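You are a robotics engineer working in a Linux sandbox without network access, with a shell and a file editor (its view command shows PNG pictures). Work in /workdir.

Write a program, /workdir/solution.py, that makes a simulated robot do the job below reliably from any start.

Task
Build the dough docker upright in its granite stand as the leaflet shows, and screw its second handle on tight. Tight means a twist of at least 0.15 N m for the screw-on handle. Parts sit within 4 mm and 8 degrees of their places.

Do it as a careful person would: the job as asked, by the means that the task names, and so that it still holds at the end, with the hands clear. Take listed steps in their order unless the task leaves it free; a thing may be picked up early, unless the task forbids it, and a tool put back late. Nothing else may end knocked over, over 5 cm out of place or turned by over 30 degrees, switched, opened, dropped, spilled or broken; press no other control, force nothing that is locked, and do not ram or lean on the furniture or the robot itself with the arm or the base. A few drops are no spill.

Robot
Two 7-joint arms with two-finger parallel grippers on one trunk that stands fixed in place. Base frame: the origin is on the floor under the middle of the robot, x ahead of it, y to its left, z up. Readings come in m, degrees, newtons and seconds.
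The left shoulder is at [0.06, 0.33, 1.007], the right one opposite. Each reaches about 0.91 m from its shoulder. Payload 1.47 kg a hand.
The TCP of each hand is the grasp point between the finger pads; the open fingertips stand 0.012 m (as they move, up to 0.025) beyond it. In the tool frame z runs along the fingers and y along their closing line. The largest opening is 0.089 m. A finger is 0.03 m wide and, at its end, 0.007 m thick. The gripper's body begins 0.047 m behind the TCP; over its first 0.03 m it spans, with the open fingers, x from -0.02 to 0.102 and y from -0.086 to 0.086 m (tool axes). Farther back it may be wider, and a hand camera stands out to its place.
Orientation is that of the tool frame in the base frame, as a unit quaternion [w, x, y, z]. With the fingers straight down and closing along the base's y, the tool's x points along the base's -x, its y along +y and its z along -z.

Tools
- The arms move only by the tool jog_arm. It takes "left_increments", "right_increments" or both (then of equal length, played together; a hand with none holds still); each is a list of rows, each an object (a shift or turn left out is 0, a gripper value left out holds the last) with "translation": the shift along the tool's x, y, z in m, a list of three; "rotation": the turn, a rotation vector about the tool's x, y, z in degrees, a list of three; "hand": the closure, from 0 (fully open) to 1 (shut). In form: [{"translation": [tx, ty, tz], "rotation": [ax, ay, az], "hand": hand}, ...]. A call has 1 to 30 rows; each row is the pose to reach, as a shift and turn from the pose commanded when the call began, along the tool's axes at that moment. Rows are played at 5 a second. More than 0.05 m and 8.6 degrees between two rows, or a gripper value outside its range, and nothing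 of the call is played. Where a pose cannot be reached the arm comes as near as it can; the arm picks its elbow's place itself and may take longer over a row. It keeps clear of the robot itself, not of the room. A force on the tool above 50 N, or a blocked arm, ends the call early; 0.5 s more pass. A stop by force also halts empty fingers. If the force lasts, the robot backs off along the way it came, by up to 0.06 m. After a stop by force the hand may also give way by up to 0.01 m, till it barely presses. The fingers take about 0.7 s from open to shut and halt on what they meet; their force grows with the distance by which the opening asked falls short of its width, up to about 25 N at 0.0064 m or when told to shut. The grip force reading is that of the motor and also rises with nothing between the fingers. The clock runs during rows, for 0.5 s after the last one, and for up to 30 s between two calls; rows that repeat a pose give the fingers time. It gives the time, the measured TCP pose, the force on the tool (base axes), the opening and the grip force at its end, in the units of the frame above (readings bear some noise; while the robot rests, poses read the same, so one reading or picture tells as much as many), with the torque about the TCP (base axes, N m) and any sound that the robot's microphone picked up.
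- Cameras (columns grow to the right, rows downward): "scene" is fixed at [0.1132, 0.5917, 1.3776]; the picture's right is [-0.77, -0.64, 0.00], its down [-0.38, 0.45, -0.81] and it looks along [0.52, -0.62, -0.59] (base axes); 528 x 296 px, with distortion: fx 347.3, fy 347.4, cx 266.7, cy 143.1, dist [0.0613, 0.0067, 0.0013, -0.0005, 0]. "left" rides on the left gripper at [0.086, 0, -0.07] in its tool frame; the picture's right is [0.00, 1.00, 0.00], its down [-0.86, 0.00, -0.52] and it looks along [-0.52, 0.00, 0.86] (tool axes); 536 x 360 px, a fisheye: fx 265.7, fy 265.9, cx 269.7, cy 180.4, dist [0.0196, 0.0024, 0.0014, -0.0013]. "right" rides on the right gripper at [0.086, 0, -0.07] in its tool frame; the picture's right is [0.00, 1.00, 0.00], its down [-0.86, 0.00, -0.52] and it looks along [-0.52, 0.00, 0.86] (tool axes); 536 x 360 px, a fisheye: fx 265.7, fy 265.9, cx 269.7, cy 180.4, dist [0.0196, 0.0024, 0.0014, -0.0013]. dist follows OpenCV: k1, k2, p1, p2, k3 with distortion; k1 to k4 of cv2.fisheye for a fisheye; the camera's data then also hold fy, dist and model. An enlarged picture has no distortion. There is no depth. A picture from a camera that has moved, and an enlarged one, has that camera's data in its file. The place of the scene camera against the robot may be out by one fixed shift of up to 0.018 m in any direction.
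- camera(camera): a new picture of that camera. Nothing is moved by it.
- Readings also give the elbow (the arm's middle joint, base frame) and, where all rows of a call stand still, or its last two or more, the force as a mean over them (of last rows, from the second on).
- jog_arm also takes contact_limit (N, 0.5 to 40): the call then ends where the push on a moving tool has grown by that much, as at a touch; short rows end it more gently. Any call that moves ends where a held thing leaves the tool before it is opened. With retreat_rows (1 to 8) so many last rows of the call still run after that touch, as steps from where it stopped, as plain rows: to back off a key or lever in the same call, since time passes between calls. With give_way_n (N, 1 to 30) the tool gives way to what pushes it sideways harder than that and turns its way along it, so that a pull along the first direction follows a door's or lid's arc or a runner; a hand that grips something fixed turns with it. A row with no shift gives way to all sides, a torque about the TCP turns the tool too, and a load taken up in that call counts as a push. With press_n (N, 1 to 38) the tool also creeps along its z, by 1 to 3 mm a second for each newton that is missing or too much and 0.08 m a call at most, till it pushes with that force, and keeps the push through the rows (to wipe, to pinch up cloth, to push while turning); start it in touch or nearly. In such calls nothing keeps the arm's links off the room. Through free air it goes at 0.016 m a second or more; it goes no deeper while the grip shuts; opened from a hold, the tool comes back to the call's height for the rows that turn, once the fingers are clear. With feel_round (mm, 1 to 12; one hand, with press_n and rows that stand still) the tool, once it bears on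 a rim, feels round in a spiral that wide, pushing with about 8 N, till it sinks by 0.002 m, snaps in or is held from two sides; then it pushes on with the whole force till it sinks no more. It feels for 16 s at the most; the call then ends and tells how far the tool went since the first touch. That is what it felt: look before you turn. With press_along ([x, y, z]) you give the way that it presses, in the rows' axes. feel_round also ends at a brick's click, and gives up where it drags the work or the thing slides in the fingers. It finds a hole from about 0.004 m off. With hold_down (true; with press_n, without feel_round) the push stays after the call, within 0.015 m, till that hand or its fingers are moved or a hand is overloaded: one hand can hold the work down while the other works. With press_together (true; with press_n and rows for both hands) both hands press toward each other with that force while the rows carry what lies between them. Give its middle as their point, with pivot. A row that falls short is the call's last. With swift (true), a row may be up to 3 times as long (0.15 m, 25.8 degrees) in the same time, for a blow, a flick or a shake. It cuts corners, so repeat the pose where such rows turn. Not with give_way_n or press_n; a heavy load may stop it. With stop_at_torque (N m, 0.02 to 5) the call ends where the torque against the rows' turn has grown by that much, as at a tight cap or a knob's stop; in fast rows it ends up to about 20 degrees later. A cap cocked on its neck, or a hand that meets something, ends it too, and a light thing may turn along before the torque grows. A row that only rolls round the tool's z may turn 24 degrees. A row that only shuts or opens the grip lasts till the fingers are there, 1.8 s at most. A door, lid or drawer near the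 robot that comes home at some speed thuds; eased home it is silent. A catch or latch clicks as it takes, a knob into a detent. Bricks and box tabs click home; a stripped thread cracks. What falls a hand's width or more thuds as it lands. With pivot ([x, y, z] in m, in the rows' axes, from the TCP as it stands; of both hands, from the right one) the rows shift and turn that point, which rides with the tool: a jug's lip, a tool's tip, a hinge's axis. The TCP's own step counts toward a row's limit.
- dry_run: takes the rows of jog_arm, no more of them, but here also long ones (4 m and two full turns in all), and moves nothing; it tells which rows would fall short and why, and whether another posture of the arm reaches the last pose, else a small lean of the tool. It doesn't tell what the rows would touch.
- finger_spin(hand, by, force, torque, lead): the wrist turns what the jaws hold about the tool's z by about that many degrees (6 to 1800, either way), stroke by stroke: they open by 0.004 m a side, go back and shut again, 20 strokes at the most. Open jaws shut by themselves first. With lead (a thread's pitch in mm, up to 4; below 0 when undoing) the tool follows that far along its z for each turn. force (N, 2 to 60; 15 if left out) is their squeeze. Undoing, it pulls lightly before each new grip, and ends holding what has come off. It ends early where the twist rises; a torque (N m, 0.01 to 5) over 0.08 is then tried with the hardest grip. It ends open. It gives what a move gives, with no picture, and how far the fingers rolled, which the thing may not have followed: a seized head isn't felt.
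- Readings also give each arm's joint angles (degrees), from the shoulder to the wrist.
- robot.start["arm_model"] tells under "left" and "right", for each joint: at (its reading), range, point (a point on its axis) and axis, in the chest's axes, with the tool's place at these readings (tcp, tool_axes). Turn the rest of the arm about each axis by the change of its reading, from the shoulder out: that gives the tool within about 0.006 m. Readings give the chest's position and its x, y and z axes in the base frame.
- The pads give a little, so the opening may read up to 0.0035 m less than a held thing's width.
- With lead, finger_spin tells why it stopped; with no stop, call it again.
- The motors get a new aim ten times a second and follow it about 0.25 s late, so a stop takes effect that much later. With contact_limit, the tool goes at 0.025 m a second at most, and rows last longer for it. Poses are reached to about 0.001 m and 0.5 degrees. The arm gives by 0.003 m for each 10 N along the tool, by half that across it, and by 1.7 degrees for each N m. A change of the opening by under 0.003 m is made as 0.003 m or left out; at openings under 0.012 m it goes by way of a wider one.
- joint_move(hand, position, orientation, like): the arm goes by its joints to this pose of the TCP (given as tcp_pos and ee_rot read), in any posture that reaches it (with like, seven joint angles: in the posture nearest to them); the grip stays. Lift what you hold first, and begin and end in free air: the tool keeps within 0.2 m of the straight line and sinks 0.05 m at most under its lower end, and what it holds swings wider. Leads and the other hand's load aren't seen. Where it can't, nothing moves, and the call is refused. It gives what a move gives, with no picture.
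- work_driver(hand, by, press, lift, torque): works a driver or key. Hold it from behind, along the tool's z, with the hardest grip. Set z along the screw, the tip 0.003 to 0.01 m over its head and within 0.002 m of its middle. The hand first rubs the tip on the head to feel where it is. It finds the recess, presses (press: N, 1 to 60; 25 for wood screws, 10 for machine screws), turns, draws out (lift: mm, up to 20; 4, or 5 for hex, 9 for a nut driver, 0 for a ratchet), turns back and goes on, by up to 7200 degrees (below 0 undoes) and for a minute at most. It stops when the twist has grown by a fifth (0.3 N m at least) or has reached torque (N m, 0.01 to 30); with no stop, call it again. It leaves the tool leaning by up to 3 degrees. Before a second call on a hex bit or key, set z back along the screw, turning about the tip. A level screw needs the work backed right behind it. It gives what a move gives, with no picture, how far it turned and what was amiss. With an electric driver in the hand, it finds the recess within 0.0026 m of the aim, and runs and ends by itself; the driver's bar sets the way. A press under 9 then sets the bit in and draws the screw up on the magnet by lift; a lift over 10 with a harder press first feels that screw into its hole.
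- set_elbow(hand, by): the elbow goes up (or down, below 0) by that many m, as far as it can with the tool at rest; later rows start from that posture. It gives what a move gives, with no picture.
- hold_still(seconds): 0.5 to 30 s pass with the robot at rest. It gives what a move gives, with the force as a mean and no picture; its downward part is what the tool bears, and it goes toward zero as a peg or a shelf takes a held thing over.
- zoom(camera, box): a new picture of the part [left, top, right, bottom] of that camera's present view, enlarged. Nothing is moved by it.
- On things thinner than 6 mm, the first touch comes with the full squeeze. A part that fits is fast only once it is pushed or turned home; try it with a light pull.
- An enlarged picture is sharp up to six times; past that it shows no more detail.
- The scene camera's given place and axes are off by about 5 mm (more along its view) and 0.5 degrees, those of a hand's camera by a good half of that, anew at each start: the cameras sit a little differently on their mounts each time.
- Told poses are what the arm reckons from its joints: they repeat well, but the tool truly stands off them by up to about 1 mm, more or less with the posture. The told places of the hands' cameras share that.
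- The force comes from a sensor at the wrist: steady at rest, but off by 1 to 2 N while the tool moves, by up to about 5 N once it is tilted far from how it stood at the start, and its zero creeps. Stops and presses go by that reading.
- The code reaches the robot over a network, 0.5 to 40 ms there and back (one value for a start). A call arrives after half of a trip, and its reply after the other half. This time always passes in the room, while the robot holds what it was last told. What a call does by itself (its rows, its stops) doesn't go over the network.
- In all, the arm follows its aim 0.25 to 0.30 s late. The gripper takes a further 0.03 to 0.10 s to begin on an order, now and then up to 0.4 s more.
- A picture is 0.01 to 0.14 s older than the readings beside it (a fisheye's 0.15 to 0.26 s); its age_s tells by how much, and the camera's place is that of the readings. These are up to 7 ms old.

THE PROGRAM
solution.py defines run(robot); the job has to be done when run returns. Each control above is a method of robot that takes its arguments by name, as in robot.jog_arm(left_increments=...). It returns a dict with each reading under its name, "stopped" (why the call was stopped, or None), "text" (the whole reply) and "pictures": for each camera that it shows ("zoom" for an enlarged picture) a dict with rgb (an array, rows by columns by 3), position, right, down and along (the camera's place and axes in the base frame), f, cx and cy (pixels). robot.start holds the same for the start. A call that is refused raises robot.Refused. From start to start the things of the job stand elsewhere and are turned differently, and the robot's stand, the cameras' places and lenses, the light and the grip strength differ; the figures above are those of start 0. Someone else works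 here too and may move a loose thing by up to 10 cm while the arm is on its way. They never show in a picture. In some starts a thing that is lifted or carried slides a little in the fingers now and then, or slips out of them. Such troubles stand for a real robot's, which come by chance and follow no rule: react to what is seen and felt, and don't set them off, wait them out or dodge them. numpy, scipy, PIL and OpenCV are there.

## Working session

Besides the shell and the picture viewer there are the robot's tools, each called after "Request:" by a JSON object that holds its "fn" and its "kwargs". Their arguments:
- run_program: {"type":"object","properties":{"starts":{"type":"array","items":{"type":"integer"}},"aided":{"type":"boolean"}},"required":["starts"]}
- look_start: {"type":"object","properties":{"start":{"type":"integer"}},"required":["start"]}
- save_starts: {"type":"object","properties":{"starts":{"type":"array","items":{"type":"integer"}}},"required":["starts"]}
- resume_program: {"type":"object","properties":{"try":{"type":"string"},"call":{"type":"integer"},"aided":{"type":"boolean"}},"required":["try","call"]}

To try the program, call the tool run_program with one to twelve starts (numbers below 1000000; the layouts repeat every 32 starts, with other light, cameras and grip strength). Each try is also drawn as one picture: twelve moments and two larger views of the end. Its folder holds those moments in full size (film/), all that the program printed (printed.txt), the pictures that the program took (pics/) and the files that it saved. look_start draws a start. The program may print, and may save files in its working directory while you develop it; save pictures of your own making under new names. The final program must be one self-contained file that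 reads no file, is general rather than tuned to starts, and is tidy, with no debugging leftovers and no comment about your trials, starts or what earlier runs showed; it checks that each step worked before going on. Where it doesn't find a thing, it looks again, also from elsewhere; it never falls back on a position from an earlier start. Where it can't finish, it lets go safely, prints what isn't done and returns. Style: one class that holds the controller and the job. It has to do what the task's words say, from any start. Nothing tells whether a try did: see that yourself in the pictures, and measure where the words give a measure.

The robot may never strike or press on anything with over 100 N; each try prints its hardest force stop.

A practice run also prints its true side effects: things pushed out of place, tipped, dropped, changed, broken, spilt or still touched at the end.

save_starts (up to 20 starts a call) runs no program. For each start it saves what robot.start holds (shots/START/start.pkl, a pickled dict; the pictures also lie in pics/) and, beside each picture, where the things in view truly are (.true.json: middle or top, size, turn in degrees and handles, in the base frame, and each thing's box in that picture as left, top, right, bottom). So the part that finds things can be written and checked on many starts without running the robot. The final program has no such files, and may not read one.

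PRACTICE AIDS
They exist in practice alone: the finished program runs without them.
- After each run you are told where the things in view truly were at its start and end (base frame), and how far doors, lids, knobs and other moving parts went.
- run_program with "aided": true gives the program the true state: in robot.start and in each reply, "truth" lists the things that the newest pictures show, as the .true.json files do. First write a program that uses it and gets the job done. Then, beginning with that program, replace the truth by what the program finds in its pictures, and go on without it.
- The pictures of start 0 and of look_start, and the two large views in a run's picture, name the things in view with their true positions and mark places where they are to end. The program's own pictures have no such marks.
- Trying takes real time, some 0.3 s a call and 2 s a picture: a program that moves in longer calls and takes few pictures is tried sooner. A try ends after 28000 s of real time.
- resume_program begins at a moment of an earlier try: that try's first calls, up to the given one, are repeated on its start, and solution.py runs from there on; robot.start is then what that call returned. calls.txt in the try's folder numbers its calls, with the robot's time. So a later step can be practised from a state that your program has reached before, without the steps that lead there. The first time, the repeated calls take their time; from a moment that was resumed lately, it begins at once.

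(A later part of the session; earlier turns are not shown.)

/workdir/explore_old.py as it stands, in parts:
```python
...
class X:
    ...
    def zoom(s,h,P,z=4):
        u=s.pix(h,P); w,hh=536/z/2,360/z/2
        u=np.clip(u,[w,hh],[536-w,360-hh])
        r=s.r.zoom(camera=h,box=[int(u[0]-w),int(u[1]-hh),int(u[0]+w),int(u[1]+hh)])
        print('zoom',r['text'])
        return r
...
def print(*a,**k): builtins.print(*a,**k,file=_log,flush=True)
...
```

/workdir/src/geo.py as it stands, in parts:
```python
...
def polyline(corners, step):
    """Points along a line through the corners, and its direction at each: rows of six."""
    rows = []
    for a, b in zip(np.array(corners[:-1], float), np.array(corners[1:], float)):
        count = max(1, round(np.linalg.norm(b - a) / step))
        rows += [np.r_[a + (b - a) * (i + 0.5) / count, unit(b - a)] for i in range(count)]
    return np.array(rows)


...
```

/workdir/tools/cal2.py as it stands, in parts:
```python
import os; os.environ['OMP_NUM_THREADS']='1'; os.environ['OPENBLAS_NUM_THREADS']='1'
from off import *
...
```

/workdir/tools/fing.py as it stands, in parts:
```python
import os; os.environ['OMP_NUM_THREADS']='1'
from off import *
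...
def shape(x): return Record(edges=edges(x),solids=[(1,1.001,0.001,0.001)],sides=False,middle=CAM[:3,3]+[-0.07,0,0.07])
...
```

View /workdir/out/m.png

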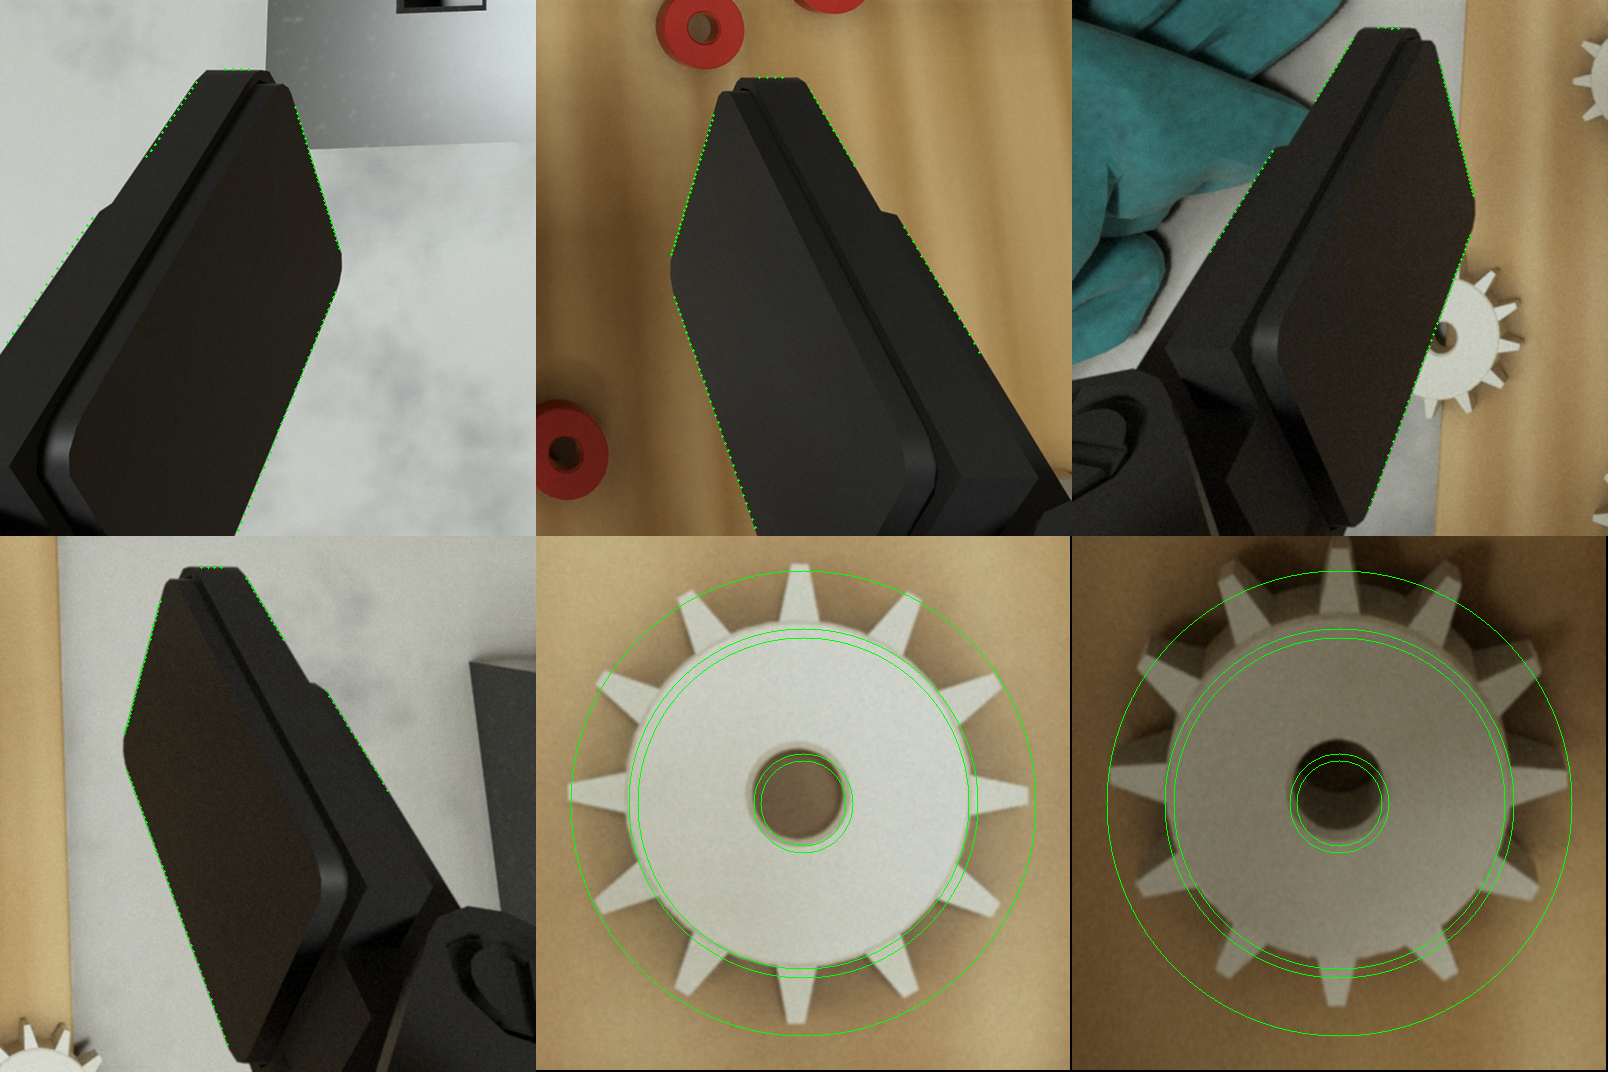

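```bash
cd /workdir && mkdir -p old && mv src/geo.py old/geo.py && mv exp*.py explore_old.py old/ && cat > src/a_geometry.py <<'EOF'
"""Builds the dough docker in its granite stand and screws its second handle on.

Things are found by laying models of their edges on the hand cameras' pictures. Grips and paths are planned
against those models, and every step is checked by sight or feel before the next one begins.
Poses are 4 x 4 matrices in the base frame; lengths are in m and angles in degrees.
"""
from types import SimpleNamespace as Record

import cv2
import numpy as np
from scipy.sparse.csgraph import dijkstra
from scipy.spatial.transform import Rotation

MM = 1e-3
UP = np.array([0.0, 0.0, 1.0])


# ------------------------------------------------------------------------------------------------ geometry
def length(v):
    return np.linalg.norm(v, axis=-1)


def unit(v):
    return v / (length(v)[..., None] + 1e-12)


def angle(a, b):
    return np.degrees(np.arccos(np.clip(np.sum(unit(a) * unit(b), axis=-1), -1, 1)))


def grid(*axes):
    return np.stack(np.meshgrid(*axes, indexing="ij"), -1).reshape(-1, len(axes)).astype(float)


def frame(place=(0, 0, 0), turn=(0, 0, 0)):
    """A pose from a place and a rotation vector."""
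    pose = np.eye(4)
    pose[:3, :3] = Rotation.from_rotvec(turn, degrees=True).as_matrix()
    pose[:3, 3] = place
    return pose


def turn_of(pose):
    return Rotation.from_matrix(pose[..., :3, :3]).as_rotvec(degrees=True)


def spin(degrees):
    return frame(turn=(0, 0, degrees))


def pitch(degrees):
    return frame(turn=(0, degrees, 0))


def rise(height):
    return frame((0, 0, height))


def shifted(pose, by):
    return frame(by) @ pose


def relative(pose, other):
    return np.linalg.inv(pose) @ other


def apply(pose, points):
    """Points of a pose's own frame in the outer frame. A stack of poses gives a stack of point lists."""
    return points @ np.swapaxes(pose[..., :3, :3], -1, -2) + (pose[..., None, :3, 3] if pose.ndim > 2 else pose[:3, 3])


def downward(place, yaw, tilt):
    """A tool that points down, its camera on the side of the yaw, its fingers leaning that way by the tilt."""
    return frame(place, (0, 0, yaw)) @ frame(turn=(180, 0, 0)) @ pitch(tilt)


def polyline(corners, step):
    """Points along a line through the corners, and its direction at each: rows of six."""
    rows = []
    for a, b in zip(np.array(corners[:-1], float), np.array(corners[1:], float)):
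        count = max(1, round(length(b - a) / step))
        rows += [np.r_[a + (b - a) * (i + 0.5) / count, unit(b - a)] for i in range(count)]
    return np.array(rows)


def circle(radius, z, count=24):
    a = np.arange(count) * 2 * np.pi / count
    return np.stack([radius * np.cos(a), radius * np.sin(a), 0 * a + z, -np.sin(a), np.cos(a), 0 * a], 1)


def rectangle(half_x, half_y, z, count=32):
    corners = [(x * half_x, y * half_y, z) for x, y in ((1, 1), (-1, 1), (-1, -1), (1, -1), (1, 1))]
    return polyline(corners, 4 * (half_x + half_y) / count)


def moved(pose, rows):
    return np.c_[apply(pose, rows[:, :3]), rows[:, 3:] @ pose[:3, :3].T]


def distance_outside(solids, points):
    """Signed distance to a stack of prisms: rows of bottom, top, half x, half y and corner radius."""
    x, y, z = np.abs(points[..., 0]), np.abs(points[..., 1]), points[..., 2]
    best = np.full(z.shape, np.inf)
    for bottom, top, half_x, half_y, corner in solids:
        u, v = x - (half_x - corner), y - (half_y - corner)
        side = np.hypot(np.maximum(u, 0), np.maximum(v, 0)) + np.minimum(np.maximum(u, v), 0) - corner
        end = np.maximum(bottom - z, z - top)
        best = np.minimum(best, np.hypot(np.maximum(side, 0), np.maximum(end, 0)) + np.minimum(np.maximum(side, end), 0))
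    return best


def clearance(things, balls):
    """The least gap between the things and each list of balls (rows of x, y, z and radius)."""
    gaps = np.full(balls.shape[:-1], np.inf)
    for thing in things:
        local = apply(np.linalg.inv(thing.pose), balls[..., :3])
        gaps = np.minimum(gaps, distance_outside(thing.shape.solids, local) - balls[..., 3] - thing.shape.berth)
    return gaps.min(-1)


def carried(poses, balls):
    """Balls that ride with each of the poses."""
    centres = apply(poses, balls[:, :3])
    return np.concatenate([centres, np.broadcast_to(balls[:, 3:], centres.shape[:-1] + (1,))], -1)


EOF
cat > src/b_shapes.py <<'EOF'
# ------------------------------------------------------------------------------------------------ the things
TABLE_TOP = 0.74
BOARD_TOP = 0.748
RING_HEIGHT = 0.009
SOCKET_FLOOR = 0.008
FLANGE_TOP = 0.0745
AXLE_LENGTH = 0.2105
THREAD_PITCH = 0.00125
THREAD_LENGTH = 0.009


def disc(bottom, top, radius):
    return bottom, top, radius, radius, radius


def block(bottom, top, half_x, half_y, corner=0.0):
    return bottom, top, half_x, half_y, corner


def shape_of(name, solids, marks=(), outlined=True, berth=0.0, rests=(), tint=None):
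    """A rigid thing: prisms stacked along its z axis, and the edges by which a camera finds it.

    Berth is the gap that the robot keeps from it, rests are the ways it may lie with its middle over the
    origin, and tint is the range of its redness."""
    edges, hull = list(marks), []
    for bottom, top, half_x, half_y, corner in solids:
        count = int(np.clip(half_x / 0.0004, 12, 48))
        for inset, rows in ((max(0.15 * MM, 0.3 * corner * (corner < half_x)), edges if outlined else []), (0, hull)):
            for z in (bottom + inset, top - inset):
                rows.append(circle(half_x - inset, z, count) if corner == half_x else
                            rectangle(half_x - inset, half_y - inset, z, count))
    middle = np.array([0, 0, (solids[0][0] + solids[0][1]) / 2])
    hull = np.vstack(hull)[::2, :4] * [1, 1, 1, 0]
    return Record(name=name, solids=solids, edges=np.vstack(edges), outlined=outlined, hull=hull, middle=middle,
                  berth=berth, rests=[rest @ frame(-middle) for rest in rests], tint=tint)


def postures(height, leans, headings, spins=(0,)):
    """Poses over the origin whose z axis leans by each of the leans toward each of the headings."""
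    return [frame((0, 0, height), (0, 0, heading)) @ pitch(lean) @ spin(turn)
            for lean in leans for heading in headings for turn in spins]


def ring_shape(name, radius, marks, spins, **more):
    rests = postures(BOARD_TOP + RING_HEIGHT / 2, [0], [0], spins) + postures(TABLE_TOP + RING_HEIGHT / 2, [0], [0], spins)
    rests += postures(BOARD_TOP + 0.0025, [22], range(0, 360, 45), spins)
    return shape_of(name, [disc(0, RING_HEIGHT, radius)], marks, rests=rests, berth=0.001, **more)


def spiked_outline():
    tooth = polyline([(0.0209, -0.0024, 0.0085), (0.0279, -0.0011, 0.008), (0.0279, 0.0011, 0.008),
                      (0.0209, 0.0024, 0.0085)], 0.003)
    web = circle(0.0209, 0.0087, 36)[1:3]
    return np.vstack([moved(spin(a), np.vstack([tooth, web])) for a in range(0, 360, 30)])


def lying(roll_steps=(0,)):
    return [rest for height in (TABLE_TOP + 0.014, BOARD_TOP + 0.014)
            for rest in postures(height, [90], range(0, 360, 10), roll_steps)]


WHEEL = ring_shape("spiked wheel", 0.028, [spiked_outline(), circle(0.0055, 0.0087)], (0, 7.5, 15, 22.5), outlined=False)
SPACER = ring_shape("red spacer", 0.015, [circle(0.0058, 0.0087)], (0,), tint=(0.2, 9))
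COLLAR = ring_shape("steel collar", 0.016, [circle(0.0060, 0.0088)], (0,), tint=(-9, 0.2))
HANDLE = shape_of("screw-on handle", [block(0.012, 0.070, 0.013, 0.013, 0.002), disc(0, 0.012, 0.014)], berth=0.002,
                  rests=lying() + postures(BOARD_TOP + 0.037, [0, 180], range(0, 90, 15)), tint=(0.02, 9))
AXLE = shape_of("axle", [block(0, 0.068, 0.013, 0.013, 0.002), disc(0.068, FLANGE_TOP, 0.016),
                         disc(FLANGE_TOP, 0.201, 0.005), disc(0.201, AXLE_LENGTH, 0.0036)], berth=0.004,
                rests=lying() + postures(BOARD_TOP + 0.030, [0], range(0, 90, 15))
                + postures(BOARD_TOP + 0.028, [30, 45, 60, 75], range(0, 360, 15)), tint=(0.02, 9))
STAND = shape_of("granite stand", [block(0, 0.042, 0.06, 0.06)], [rectangle(0.0154, 0.0154, 0.042)], berth=0.003,
                 rests=postures(TABLE_TOP + 0.021, [0], range(0, 90, 5)))
HOLDER = shape_of("wooden holder", [block(0, 0.028, 0.027, 0.027)], [rectangle(0.0145, 0.0145, 0.028)], berth=0.003,
                  rests=postures(BOARD_TOP + 0.014, [0], range(0, 90, 10)))
BOARD = shape_of("board", [block(-0.008, 0, 0.16, 0.13)], [rectangle(0.16, 0.13, 0, 80)], outlined=False,
                 rests=postures(BOARD_TOP - 0.004, [0], range(-6, 7, 2)))
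LEAFLET = shape_of("leaflet", [block(0, 0.3, 0.002, 0.21)], outlined=False, berth=0.004,
                   marks=[moved(frame((-0.002, -0.125, 0.046)) @ pitch(90), rectangle(0.034, 0.034, 0, 48)),
                          moved(frame((-0.002, 0, 0.149)) @ pitch(90), rectangle(0.149, 0.21, 0, 48))],
                   rests=postures(TABLE_TOP + 0.134, [30], range(-15, 16, 3)))
WALL = shape_of("wall", [block(0, 2, 2, 0.5)], [polyline([(-0.2, 0.5, 0), (0.2, 0.5, 0)], 0.005)], outlined=False,
                berth=0.012, rests=[rise(TABLE_TOP + 1)])
TABLE = shape_of("table", [block(-0.1, 0, 2, 2)])
FINGERS = shape_of("open fingers", [disc(1, 1.001, 0.001)], outlined=False, marks=[
    polyline(np.array(line) * [MM, side * MM, MM], 0.7 * MM) for side in (-1, 1) for line in (
        [(-14.7, 44.4, -24), (-14.7, 44.4, 6)], [(-10, 44.4, 10.65), (11, 44.4, 10.65)],
        [(16.7, 50.8, -1.6), (16.7, 50.8, 8.4)], [(15.1, 47.4, 10.4), (15.1, 50.4, 10.4)],
        [(15.5, 52.7, -19.6), (15.5, 52.7, -7.6)])])
FINGERS.middle = np.zeros(3)

STACK = [WHEEL, SPACER] * 6 + [WHEEL, COLLAR]


EOF
cat > src/c_vision.py <<'EOF'
# ------------------------------------------------------------------------------------------------ seeing
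def view_of(picture, mount):
    """A picture with its camera; mount corrects the told pose of that camera."""
    told = frame(picture["position"])
    told[:3, :3] = Rotation.from_matrix(np.array([picture[k] for k in ("right", "down", "along")]).T).as_matrix()
    clear = np.zeros(picture["rgb"].shape[:2], np.float32)
    clear[4:-4, 4:-4] = 1
    return Record(rgb=picture["rgb"].astype(np.float32), pose=told @ mount, clear=clear, maps={},
                  focal=np.array([picture["f"], picture.get("fy", picture["f"])]),
                  centre=np.array([picture["cx"], picture["cy"]]),
                  dist=picture["dist"] if picture.get("model") == "fisheye" else None)


def project(view, points):
    """The pixels of points in the base frame."""
    local = (points - view.pose[:3, 3]) @ view.pose[:3, :3]
    if view.dist is None:
        stretch = 1 / np.maximum(local[..., 2], 1e-3)
    else:
        off_axis = np.hypot(local[..., 0], local[..., 1]) + 1e-12
        a = np.arctan2(off_axis, local[..., 2])
        stretch = a * np.polyval([*view.dist[::-1], 1], a * a) / off_axis
    return local[..., :2] * stretch[..., None] * view.focal + view.centre


def sample(image, pixels):
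    """An image's values at any array of pixels; zero outside it."""
    flat = pixels.reshape(-1, 2).astype(np.float32)
    padded = np.concatenate([flat, np.zeros((512 - len(flat) % 512, 2), np.float32)]).reshape(-1, 512, 2)
    values = cv2.remap(image, padded, None, cv2.INTER_LINEAR)
    return values.reshape(-1, *image.shape[2:])[:len(flat)].reshape(pixels.shape[:-1] + image.shape[2:])


def contrast(view, pixels, normals, blur=1):
    """How much more the colour changes across the given directions than along them, and what is in sight."""
    if blur not in view.maps:
        smooth = cv2.GaussianBlur(view.rgb, (0, 0), blur)
        gx, gy = (cv2.Sobel(smooth, cv2.CV_32F, d, 1 - d) * (blur / 8) for d in (1, 0))
        view.maps[blur] = np.dstack([(gx * gx - gy * gy).sum(2), 2 * (gx * gy).sum(2), 1 + 0 * gx[..., 0]])
        view.maps[blur] *= view.clear[..., None]
    slope = sample(view.maps[blur], pixels)
    nx, ny = normals[..., 0], normals[..., 1]
    return np.sqrt(np.maximum(slope[..., 0] * (nx * nx - ny * ny) + slope[..., 1] * 2 * nx * ny, 0)), slope[..., 2]


def redness(view, points):
    """How far the colour at the points leans to red or brown; wood and stone are near or under zero."""
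    if "redness" not in view.maps:
        tint = np.log(cv2.GaussianBlur(view.rgb, (0, 0), 1) + 4) @ np.float32([1, -2, 1])
        view.maps["redness"] = tint * view.clear
    return sample(view.maps["redness"], project(view, points))


def visible_edges(shape, eye):
    """The edges of a shape that an eye (in the shape's frame) sees."""
    rows, away = [shape.edges], np.hypot(eye[0], eye[1])
    for bottom, top, half, _, corner in shape.solids if shape.outlined else ():
        for side in (-1, 1) if away > 1.5 * half else ():
            a = np.arctan2(eye[1], eye[0]) + side * np.arccos(half / away)
            out = np.array([np.cos(a), np.sin(a)])
            x, y = np.sign(out) * (half - corner) + corner * out
            z = np.linspace(bottom, top, int(np.clip((top - bottom) / 0.003, 3, 24)) + 2)[1:-1]
            rows.append(np.c_[grid([x], [y], z), np.tile(UP, (len(z), 1))])
    rows = np.vstack(rows)
    steps = np.array([1.5, 3, 6, 10, 15, 21, 28, 38, 50, 65, 85])[:, None, None] * MM
    on_way = rows[:, :3] + unit(eye - rows[:, :3]) * steps
    return rows[distance_outside(shape.solids, on_way).min(0) > -0.35 * MM] if shape.outlined else rows


def drawn_edges(view, shape, pose):
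    """A shape's visible edges in a view: own-frame points, pixels, normals, and pixels a metre."""
    rows = visible_edges(shape, apply(np.linalg.inv(pose), view.pose[:3, 3]))
    points = apply(pose, rows[:, :3])
    pixels = project(view, points)
    along = unit(project(view, apply(pose, rows[:, :3] + rows[:, 3:] * 1e-4)) - pixels)
    scale = view.focal[0] / length(points - view.pose[:3, 3]).mean()
    return rows[:, :3], pixels, np.c_[-along[:, 1], along[:, 0]], scale


def nearest_edges(view, pixels, normals, reach):
    """For each pixel: how far along its normal the likeliest edge lies, and how distinct that is."""
    steps = np.arange(-np.ceil(reach), np.ceil(reach) + 1)
    found = contrast(view, pixels[:, None] + normals[:, None] * steps[:, None], normals[:, None])[0]
    before, here, after = found[:, :-2], found[:, 1:-1], found[:, 2:]
    worth = here / (here + 6) * ((here >= before) & (here > after)) * np.exp(-(steps[1:-1] / reach) ** 2)
    best = (np.arange(len(pixels)), worth.argmax(1))
    fraction = 0.5 * (after - before)[best] / np.maximum((2 * here - before - after)[best], 1e-6)
    return steps[1:-1][best[1]] + np.clip(fraction, -0.5, 0.5), (here / (here + 3) * (worth > 0))[best]


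def nudged(pose, middle, change):
    """The pose shifted and turned about the shape's middle, in base axes."""
    about = apply(pose, middle)
    return frame(about + change[:3], change[3:]) @ shifted(pose, -about)


def fit(views, shape, start, slack, reach):
    """Lay a shape's edges on those in the views; slack is the spread allowed to its three shifts and three turns.

    Returns the thing with its pose, and the share of its edges that were found as its support."""
    change, slack, support = np.zeros(6), np.array(slack, float), 0.0
    probes = np.diag([1e-4] * 3 + [0.1] * 3)
    for shrink in (1, 0.8, 0.6, 0.45, 0.3, 0.2, 0.1, 0):
        pose = nudged(start, shape.middle, change)
        varied = np.array([nudged(start, shape.middle, change + p) for p in probes])
        rows, marks = [], []
        for view in views:
            points, pixels, normals, scale = drawn_edges(view, shape, pose)
            seen = sample(view.clear, pixels) > 0.5
            if seen.mean() < 0.25:
                continue
            points, pixels, normals = points[seen], pixels[seen], normals[seen]
            width, noise = max(2.5, 0.7 * MM * scale, reach * shrink * scale), max(0.7, 0.2 * MM * scale)
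            offset, distinct = nearest_edges(view, pixels, normals, width)
            moves = ((project(view, apply(varied, points)) - pixels) * normals).sum(-1).T / probes.diagonal()
            rows.append(np.c_[moves / noise, offset / noise, distinct, 0 * offset + 0.4 * width / noise])
            marks.append(distinct * np.exp(-0.5 * (offset / (1.5 * noise)) ** 2))
        if not rows:
            return Record(shape=shape, pose=start, support=0.0)
        rows, step = np.vstack(rows), np.zeros(6)
        moves, (offset, distinct, spread) = rows[:, :6], rows[:, 6:].T
        for _ in range(3):
            weight = 0.3 * distinct ** 2 / (1 + ((offset - moves @ step) / spread) ** 2) ** 2
            step = np.linalg.solve(moves.T * weight @ moves + np.diag(slack ** -2),
                                   moves.T * weight @ offset - change / slack ** 2)
        change, support = change + step, float(np.concatenate(marks).mean())
    return Record(shape=shape, pose=nudged(start, shape.middle, change), support=support)


def match(views, shape, pose, shifts, step):
    """How well a shape's edges match the views at each of the shifts, which lie a step apart."""
    marks, counts = np.zeros(len(shifts)), np.full(len(shifts), 15.0)
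    for view in views:
        points, _, normals, scale = drawn_edges(view, shape, pose)
        some = np.linspace(0, len(points) - 1, 64).astype(int)
        pixels = project(view, apply(pose, points[some]) + shifts[:, None])
        found, seen = contrast(view, pixels, normals[some], int(np.clip(round(0.5 * step * scale), 1, 8)))
        marks += (found / (found + 8)).sum(1)
        counts += seen.sum(1)
    return marks / counts


def best_fit(views, shape, poses, shifts, step, slack, tries=3):
    """The best fit that starts from one of the poses at one of the shifts."""
    marks = np.array([match(views, shape, pose, shifts, step) for pose in poses])
    starts = [shifted(poses[i], shifts[marks[i].argmax()]) for i in np.argsort(-marks.max(1))[:tries]]
    return max((fit(views, shape, start, slack, 1.5 * step) for start in starts), key=lambda thing: thing.support)


def around(reach, step):
    """Level shifts up to the reach."""
    return grid(*[np.linspace(-reach, reach, 2 * round(reach / step) + 1)] * 2, [0])


def middle_of(thing):
    return apply(thing.pose, thing.shape.middle)


def has_tint(views, shape, places):
    """Whether the colour round each of the places could be that of the shape."""
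    if shape.tint is None:
        return np.ones(len(places), bool)
    ring = circle(0.010, 0.003, 6)[:, :3]
    tint = np.max([np.median(redness(view, places[:, None] + ring), axis=1) for view in views], axis=0)
    return (tint > shape.tint[0]) & (tint < shape.tint[1])


def likely_places(views, shape, rests, low, high, step, count):
    """The places in an area where a shape matches best, at least a ring's width apart."""
    places = grid(np.arange(low[0], high[0] + 1e-6, step), np.arange(low[1], high[1] + 1e-6, step), [0])
    places = places[has_tint(views, shape, places + apply(rests[0], shape.middle))]
    tiles = np.floor(places[:, :2] / (25 * step)) @ [1000, 1]
    marks = np.zeros(len(places))
    for tile in np.unique(tiles):
        inside = tiles == tile
        centre = places[inside].mean(0)
        marks[inside] = np.max([match(views, shape, shifted(rest, centre), places[inside] - centre, step)
                                for rest in rests], axis=0)
    found = []
    while len(found) < count and marks.any():
        found.append(places[marks.argmax()])
        marks[length(places - found[-1]) < 0.025] = 0
    return found


EOF
cat > tools/off.py <<'EOF'
import os; os.environ['OMP_NUM_THREADS']='1'; os.environ['OPENBLAS_NUM_THREADS']='1'
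import sys,pickle,json,glob,time
for _f in sorted(glob.glob('/workdir/src/[a-y]_*.py')): exec(compile(open(_f).read(),_f,'exec'),globals())
cv2.setNumThreads(1)
np.set_printoptions(suppress=True,linewidth=200)
def draw(view,things,sc=1,gamma=1):
    im=cv2.resize(np.clip(255*(view.rgb/255)**gamma*(0.6+0.4*view.clear[...,None]),0,255).astype(np.uint8)[...,::-1],None,fx=sc,fy=sc,interpolation=cv2.INTER_CUBIC).copy()
    for t in things:
        for u in drawn_edges(view,t.shape,t.pose)[1]:
            if np.abs(u).max()<2000: cv2.circle(im,tuple(int(round(16*((a+0.5)*sc-0.5))) for a in u),14,(0,255,0),-1,shift=4)
    return im
def tile(ims,cols,out='/workdir/out/m.png',size=None):
    if size: ims=[cv2.resize(i,(size,int(size*i.shape[0]/i.shape[1])),interpolation=cv2.INTER_AREA) for i in ims]
    h=max(i.shape[0] for i in ims); w=max(i.shape[1] for i in ims); rows=(len(ims)+cols-1)//cols
    M=np.zeros((rows*h,cols*w,3),np.uint8)
    for k,i in enumerate(ims):
        r,c=divmod(k,cols); M[r*h:r*h+i.shape[0],c*w:c*w+i.shape[1]]=i
    cv2.imwrite(out,M)
def truth(s):
    seen={}
    for f in glob.glob(f'/workdir/shots/{s%32}/pics/*.true.json'):
        for t in json.load(open(f))['things']: seen[(t['name'],tuple(t['centre']))]=t
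    return list(seen.values())
def load(png):
    j=json.load(open(png.replace('.png','.json'))); j['rgb']=cv2.imread(png)[...,::-1].copy(); return j
EOF
python3 - <<'EOF'
exec(open('/workdir/tools/off.py').read())
for f in sorted(glob.glob('/workdir/runs/006_start9/pics/*zoom.png')): p=load(f); print(f,p['f'],p['cx'],p['cy'])
for n in ('WHEEL','SPACER','HANDLE','AXLE','STAND','LEAFLET'): s=globals()[n]; print(n,len(s.edges),len(s.hull),len(s.rests))
EOF
```

```text
mv: cannot stat 'explore_old.py': No such file or directory
Traceback (most recent call last):
  File "<stdin>", line 1, in <module>
  File "<string>", line 3, in <module>
  File "/workdir/src/b_shapes.py", line 62, in <module>
    WHEEL = ring_shape("spiked wheel", 0.028, [spiked_outline(), circle(0.0055, 0.0087)], (0, 7.5, 15, 22.5), outlined=False)
                                               ~~~~~~~~~~~~~~^^
  File "/workdir/src/b_shapes.py", line 51, in spiked_outline
    tooth = polyline([(0.0209, -0.0024, 0.0085), (0.0279, -0.0011, 0.008), (0.0279, 0.0011, 0.008),
            ^^^^^^^^
NameError: name 'polyline' is not defined
```

```bash
cd /workdir && ls -la . src tools old && cat src/b_shapes.py
```

```text
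.:
total 72
drwxr-xr-x 10 agent agent  4096 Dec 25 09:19 .
drwxr-xr-x 22 root  root   4096 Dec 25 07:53 ..
-rw-r--r--  1 agent agent  4792 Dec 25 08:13 lib0.py
drwxr-xr-x  2 agent agent  4096 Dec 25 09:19 old
drwxr-xr-x  2 agent agent  4096 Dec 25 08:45 out
drwxr-xr-x  2 agent agent  4096 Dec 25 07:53 pics
drwxr-xr-x 19 agent agent  4096 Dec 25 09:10 runs
drwxr-xr-x 18 agent agent  4096 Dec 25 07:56 shots
-rw-r--r--  1 agent agent 18013 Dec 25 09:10 solution.py
drwxr-xr-x  2 agent agent  4096 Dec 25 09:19 src
drwxr-xr-x  3 agent agent  4096 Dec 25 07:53 start0
drwxr-xr-x  2 agent agent  4096 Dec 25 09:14 tools

old:
total 52
drwxr-xr-x  2 agent agent  4096 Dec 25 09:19 .
drwxr-xr-x 10 agent agent  4096 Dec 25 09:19 ..
-rw-r--r--  1 agent agent  1544 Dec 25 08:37 exp1.py
-rw-r--r--  1 agent agent  1607 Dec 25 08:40 exp2.py
-rw-r--r--  1 agent agent  1697 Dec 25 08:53 exp3.py
-rw-r--r--  1 agent agent  1017 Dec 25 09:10 exp4.py
-rw-r--r--  1 agent agent   547 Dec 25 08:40 exphead.py
-rw-r--r--  1 agent agent  1060 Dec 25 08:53 exphead2.py
-rw-r--r--  1 agent agent  7714 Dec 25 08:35 explore_old.py
-rw-r--r--  1 agent agent 10597 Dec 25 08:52 geo.py

src:
total 28
drwxr-xr-x  2 agent agent 4096 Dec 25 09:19 .
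drwxr-xr-x 10 agent agent 4096 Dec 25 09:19 ..
-rw-r--r--  1 agent agent 5311 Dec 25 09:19 b_shapes.py
-rw-r--r--  1 agent agent 9834 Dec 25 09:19 c_vision.py

tools:
total 52
drwxr-xr-x  2 agent agent 4096 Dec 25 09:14 .
drwxr-xr-x 10 agent agent 4096 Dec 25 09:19 ..
-rw-r--r--  1 agent agent 2305 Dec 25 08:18 ba.py
-rw-r--r--  1 agent agent 2965 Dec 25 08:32 cal2.py
-rw-r--r--  1 agent agent 1360 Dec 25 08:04 cam.py
-rw-r--r--  1 agent agent 3641 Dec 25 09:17 fing.py
-rw-r--r--  1 agent agent  641 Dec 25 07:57 lst.py
-rw-r--r--  1 agent agent 1407 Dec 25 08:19 meas.py
-rw-r--r--  1 agent agent  637 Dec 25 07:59 mont.py
-rw-r--r--  1 agent agent 1481 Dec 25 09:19 off.py
-rw-r--r--  1 agent agent  724 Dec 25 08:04 orth.py
-rw-r--r--  1 agent agent 1056 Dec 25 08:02 reach.py
-rw-r--r--  1 agent agent  514 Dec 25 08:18 show.py
# ------------------------------------------------------------------------------------------------ the things
TABLE_TOP = 0.74
BOARD_TOP = 0.748
RING_HEIGHT = 0.009
SOCKET_FLOOR = 0.008
FLANGE_TOP = 0.0745
AXLE_LENGTH = 0.2105
THREAD_PITCH = 0.00125
THREAD_LENGTH = 0.009


def disc(bottom, top, radius):
    return bottom, top, radius, radius, radius


def block(bottom, top, half_x, half_y, corner=0.0):
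    return bottom, top, half_x, half_y, corner


def shape_of(name, solids, marks=(), outlined=True, berth=0.0, rests=(), tint=None):
    """A rigid thing: prisms stacked along its z axis, and the edges by which a camera finds it.

    Berth is the gap that the robot keeps from it, rests are the ways it may lie with its middle over the
    origin, and tint is the range of its redness."""
    edges, hull = list(marks), []
    for bottom, top, half_x, half_y, corner in solids:
        count = int(np.clip(half_x / 0.0004, 12, 48))
        for inset, rows in ((max(0.15 * MM, 0.3 * corner * (corner < half_x)), edges if outlined else []), (0, hull)):
            for z in (bottom + inset, top - inset):
                rows.append(circle(half_x - inset, z, count) if corner == half_x else
                            rectangle(half_x - inset, half_y - inset, z, count))
    middle = np.array([0, 0, (solids[0][0] + solids[0][1]) / 2])
    hull = np.vstack(hull)[::2, :4] * [1, 1, 1, 0]
    return Record(name=name, solids=solids, edges=np.vstack(edges), outlined=outlined, hull=hull, middle=middle,
                  berth=berth, rests=[rest @ frame(-middle) for rest in rests], tint=tint)


def postures(height, leans, headings, spins=(0,)):
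    """Poses over the origin whose z axis leans by each of the leans toward each of the headings."""
    return [frame((0, 0, height), (0, 0, heading)) @ pitch(lean) @ spin(turn)
            for lean in leans for heading in headings for turn in spins]


def ring_shape(name, radius, marks, spins, **more):
    rests = postures(BOARD_TOP + RING_HEIGHT / 2, [0], [0], spins) + postures(TABLE_TOP + RING_HEIGHT / 2, [0], [0], spins)
    rests += postures(BOARD_TOP + 0.0025, [22], range(0, 360, 45), spins)
    return shape_of(name, [disc(0, RING_HEIGHT, radius)], marks, rests=rests, berth=0.001, **more)


def spiked_outline():
    tooth = polyline([(0.0209, -0.0024, 0.0085), (0.0279, -0.0011, 0.008), (0.0279, 0.0011, 0.008),
                      (0.0209, 0.0024, 0.0085)], 0.003)
    web = circle(0.0209, 0.0087, 36)[1:3]
    return np.vstack([moved(spin(a), np.vstack([tooth, web])) for a in range(0, 360, 30)])


def lying(roll_steps=(0,)):
    return [rest for height in (TABLE_TOP + 0.014, BOARD_TOP + 0.014)
            for rest in postures(height, [90], range(0, 360, 10), roll_steps)]


WHEEL = ring_shape("spiked wheel", 0.028, [spiked_outline(), circle(0.0055, 0.0087)], (0, 7.5, 15, 22.5), outlined=False)
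SPACER = ring_shape("red spacer", 0.015, [circle(0.0058, 0.0087)], (0,), tint=(0.2, 9))
COLLAR = ring_shape("steel collar", 0.016, [circle(0.0060, 0.0088)], (0,), tint=(-9, 0.2))
HANDLE = shape_of("screw-on handle", [block(0.012, 0.070, 0.013, 0.013, 0.002), disc(0, 0.012, 0.014)], berth=0.002,
                  rests=lying() + postures(BOARD_TOP + 0.037, [0, 180], range(0, 90, 15)), tint=(0.02, 9))
AXLE = shape_of("axle", [block(0, 0.068, 0.013, 0.013, 0.002), disc(0.068, FLANGE_TOP, 0.016),
                         disc(FLANGE_TOP, 0.201, 0.005), disc(0.201, AXLE_LENGTH, 0.0036)], berth=0.004,
                rests=lying() + postures(BOARD_TOP + 0.030, [0], range(0, 90, 15))
                + postures(BOARD_TOP + 0.028, [30, 45, 60, 75], range(0, 360, 15)), tint=(0.02, 9))
STAND = shape_of("granite stand", [block(0, 0.042, 0.06, 0.06)], [rectangle(0.0154, 0.0154, 0.042)], berth=0.003,
                 rests=postures(TABLE_TOP + 0.021, [0], range(0, 90, 5)))
HOLDER = shape_of("wooden holder", [block(0, 0.028, 0.027, 0.027)], [rectangle(0.0145, 0.0145, 0.028)], berth=0.003,
                  rests=postures(BOARD_TOP + 0.014, [0], range(0, 90, 10)))
BOARD = shape_of("board", [block(-0.008, 0, 0.16, 0.13)], [rectangle(0.16, 0.13, 0, 80)], outlined=False,
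                 rests=postures(BOARD_TOP - 0.004, [0], range(-6, 7, 2)))
LEAFLET = shape_of("leaflet", [block(0, 0.3, 0.002, 0.21)], outlined=False, berth=0.004,
                   marks=[moved(frame((-0.002, -0.125, 0.046)) @ pitch(90), rectangle(0.034, 0.034, 0, 48)),
                          moved(frame((-0.002, 0, 0.149)) @ pitch(90), rectangle(0.149, 0.21, 0, 48))],
                   rests=postures(TABLE_TOP + 0.134, [30], range(-15, 16, 3)))
WALL = shape_of("wall", [block(0, 2, 2, 0.5)], [polyline([(-0.2, 0.5, 0), (0.2, 0.5, 0)], 0.005)], outlined=False,
                berth=0.012, rests=[rise(TABLE_TOP + 1)])
TABLE = shape_of("table", [block(-0.1, 0, 2, 2)])
FINGERS = shape_of("open fingers", [disc(1, 1.001, 0.001)], outlined=False, marks=[
    polyline(np.array(line) * [MM, side * MM, MM], 0.7 * MM) for side in (-1, 1) for line in (
        [(-14.7, 44.4, -24), (-14.7, 44.4, 6)], [(-10, 44.4, 10.65), (11, 44.4, 10.65)],
        [(16.7, 50.8, -1.6), (16.7, 50.8, 8.4)], [(15.1, 47.4, 10.4), (15.1, 50.4, 10.4)],
        [(15.5, 52.7, -19.6), (15.5, 52.7, -7.6)])])
FINGERS.middle = np.zeros(3)

STACK = [WHEEL, SPACER] * 6 + [WHEEL, COLLAR]
```

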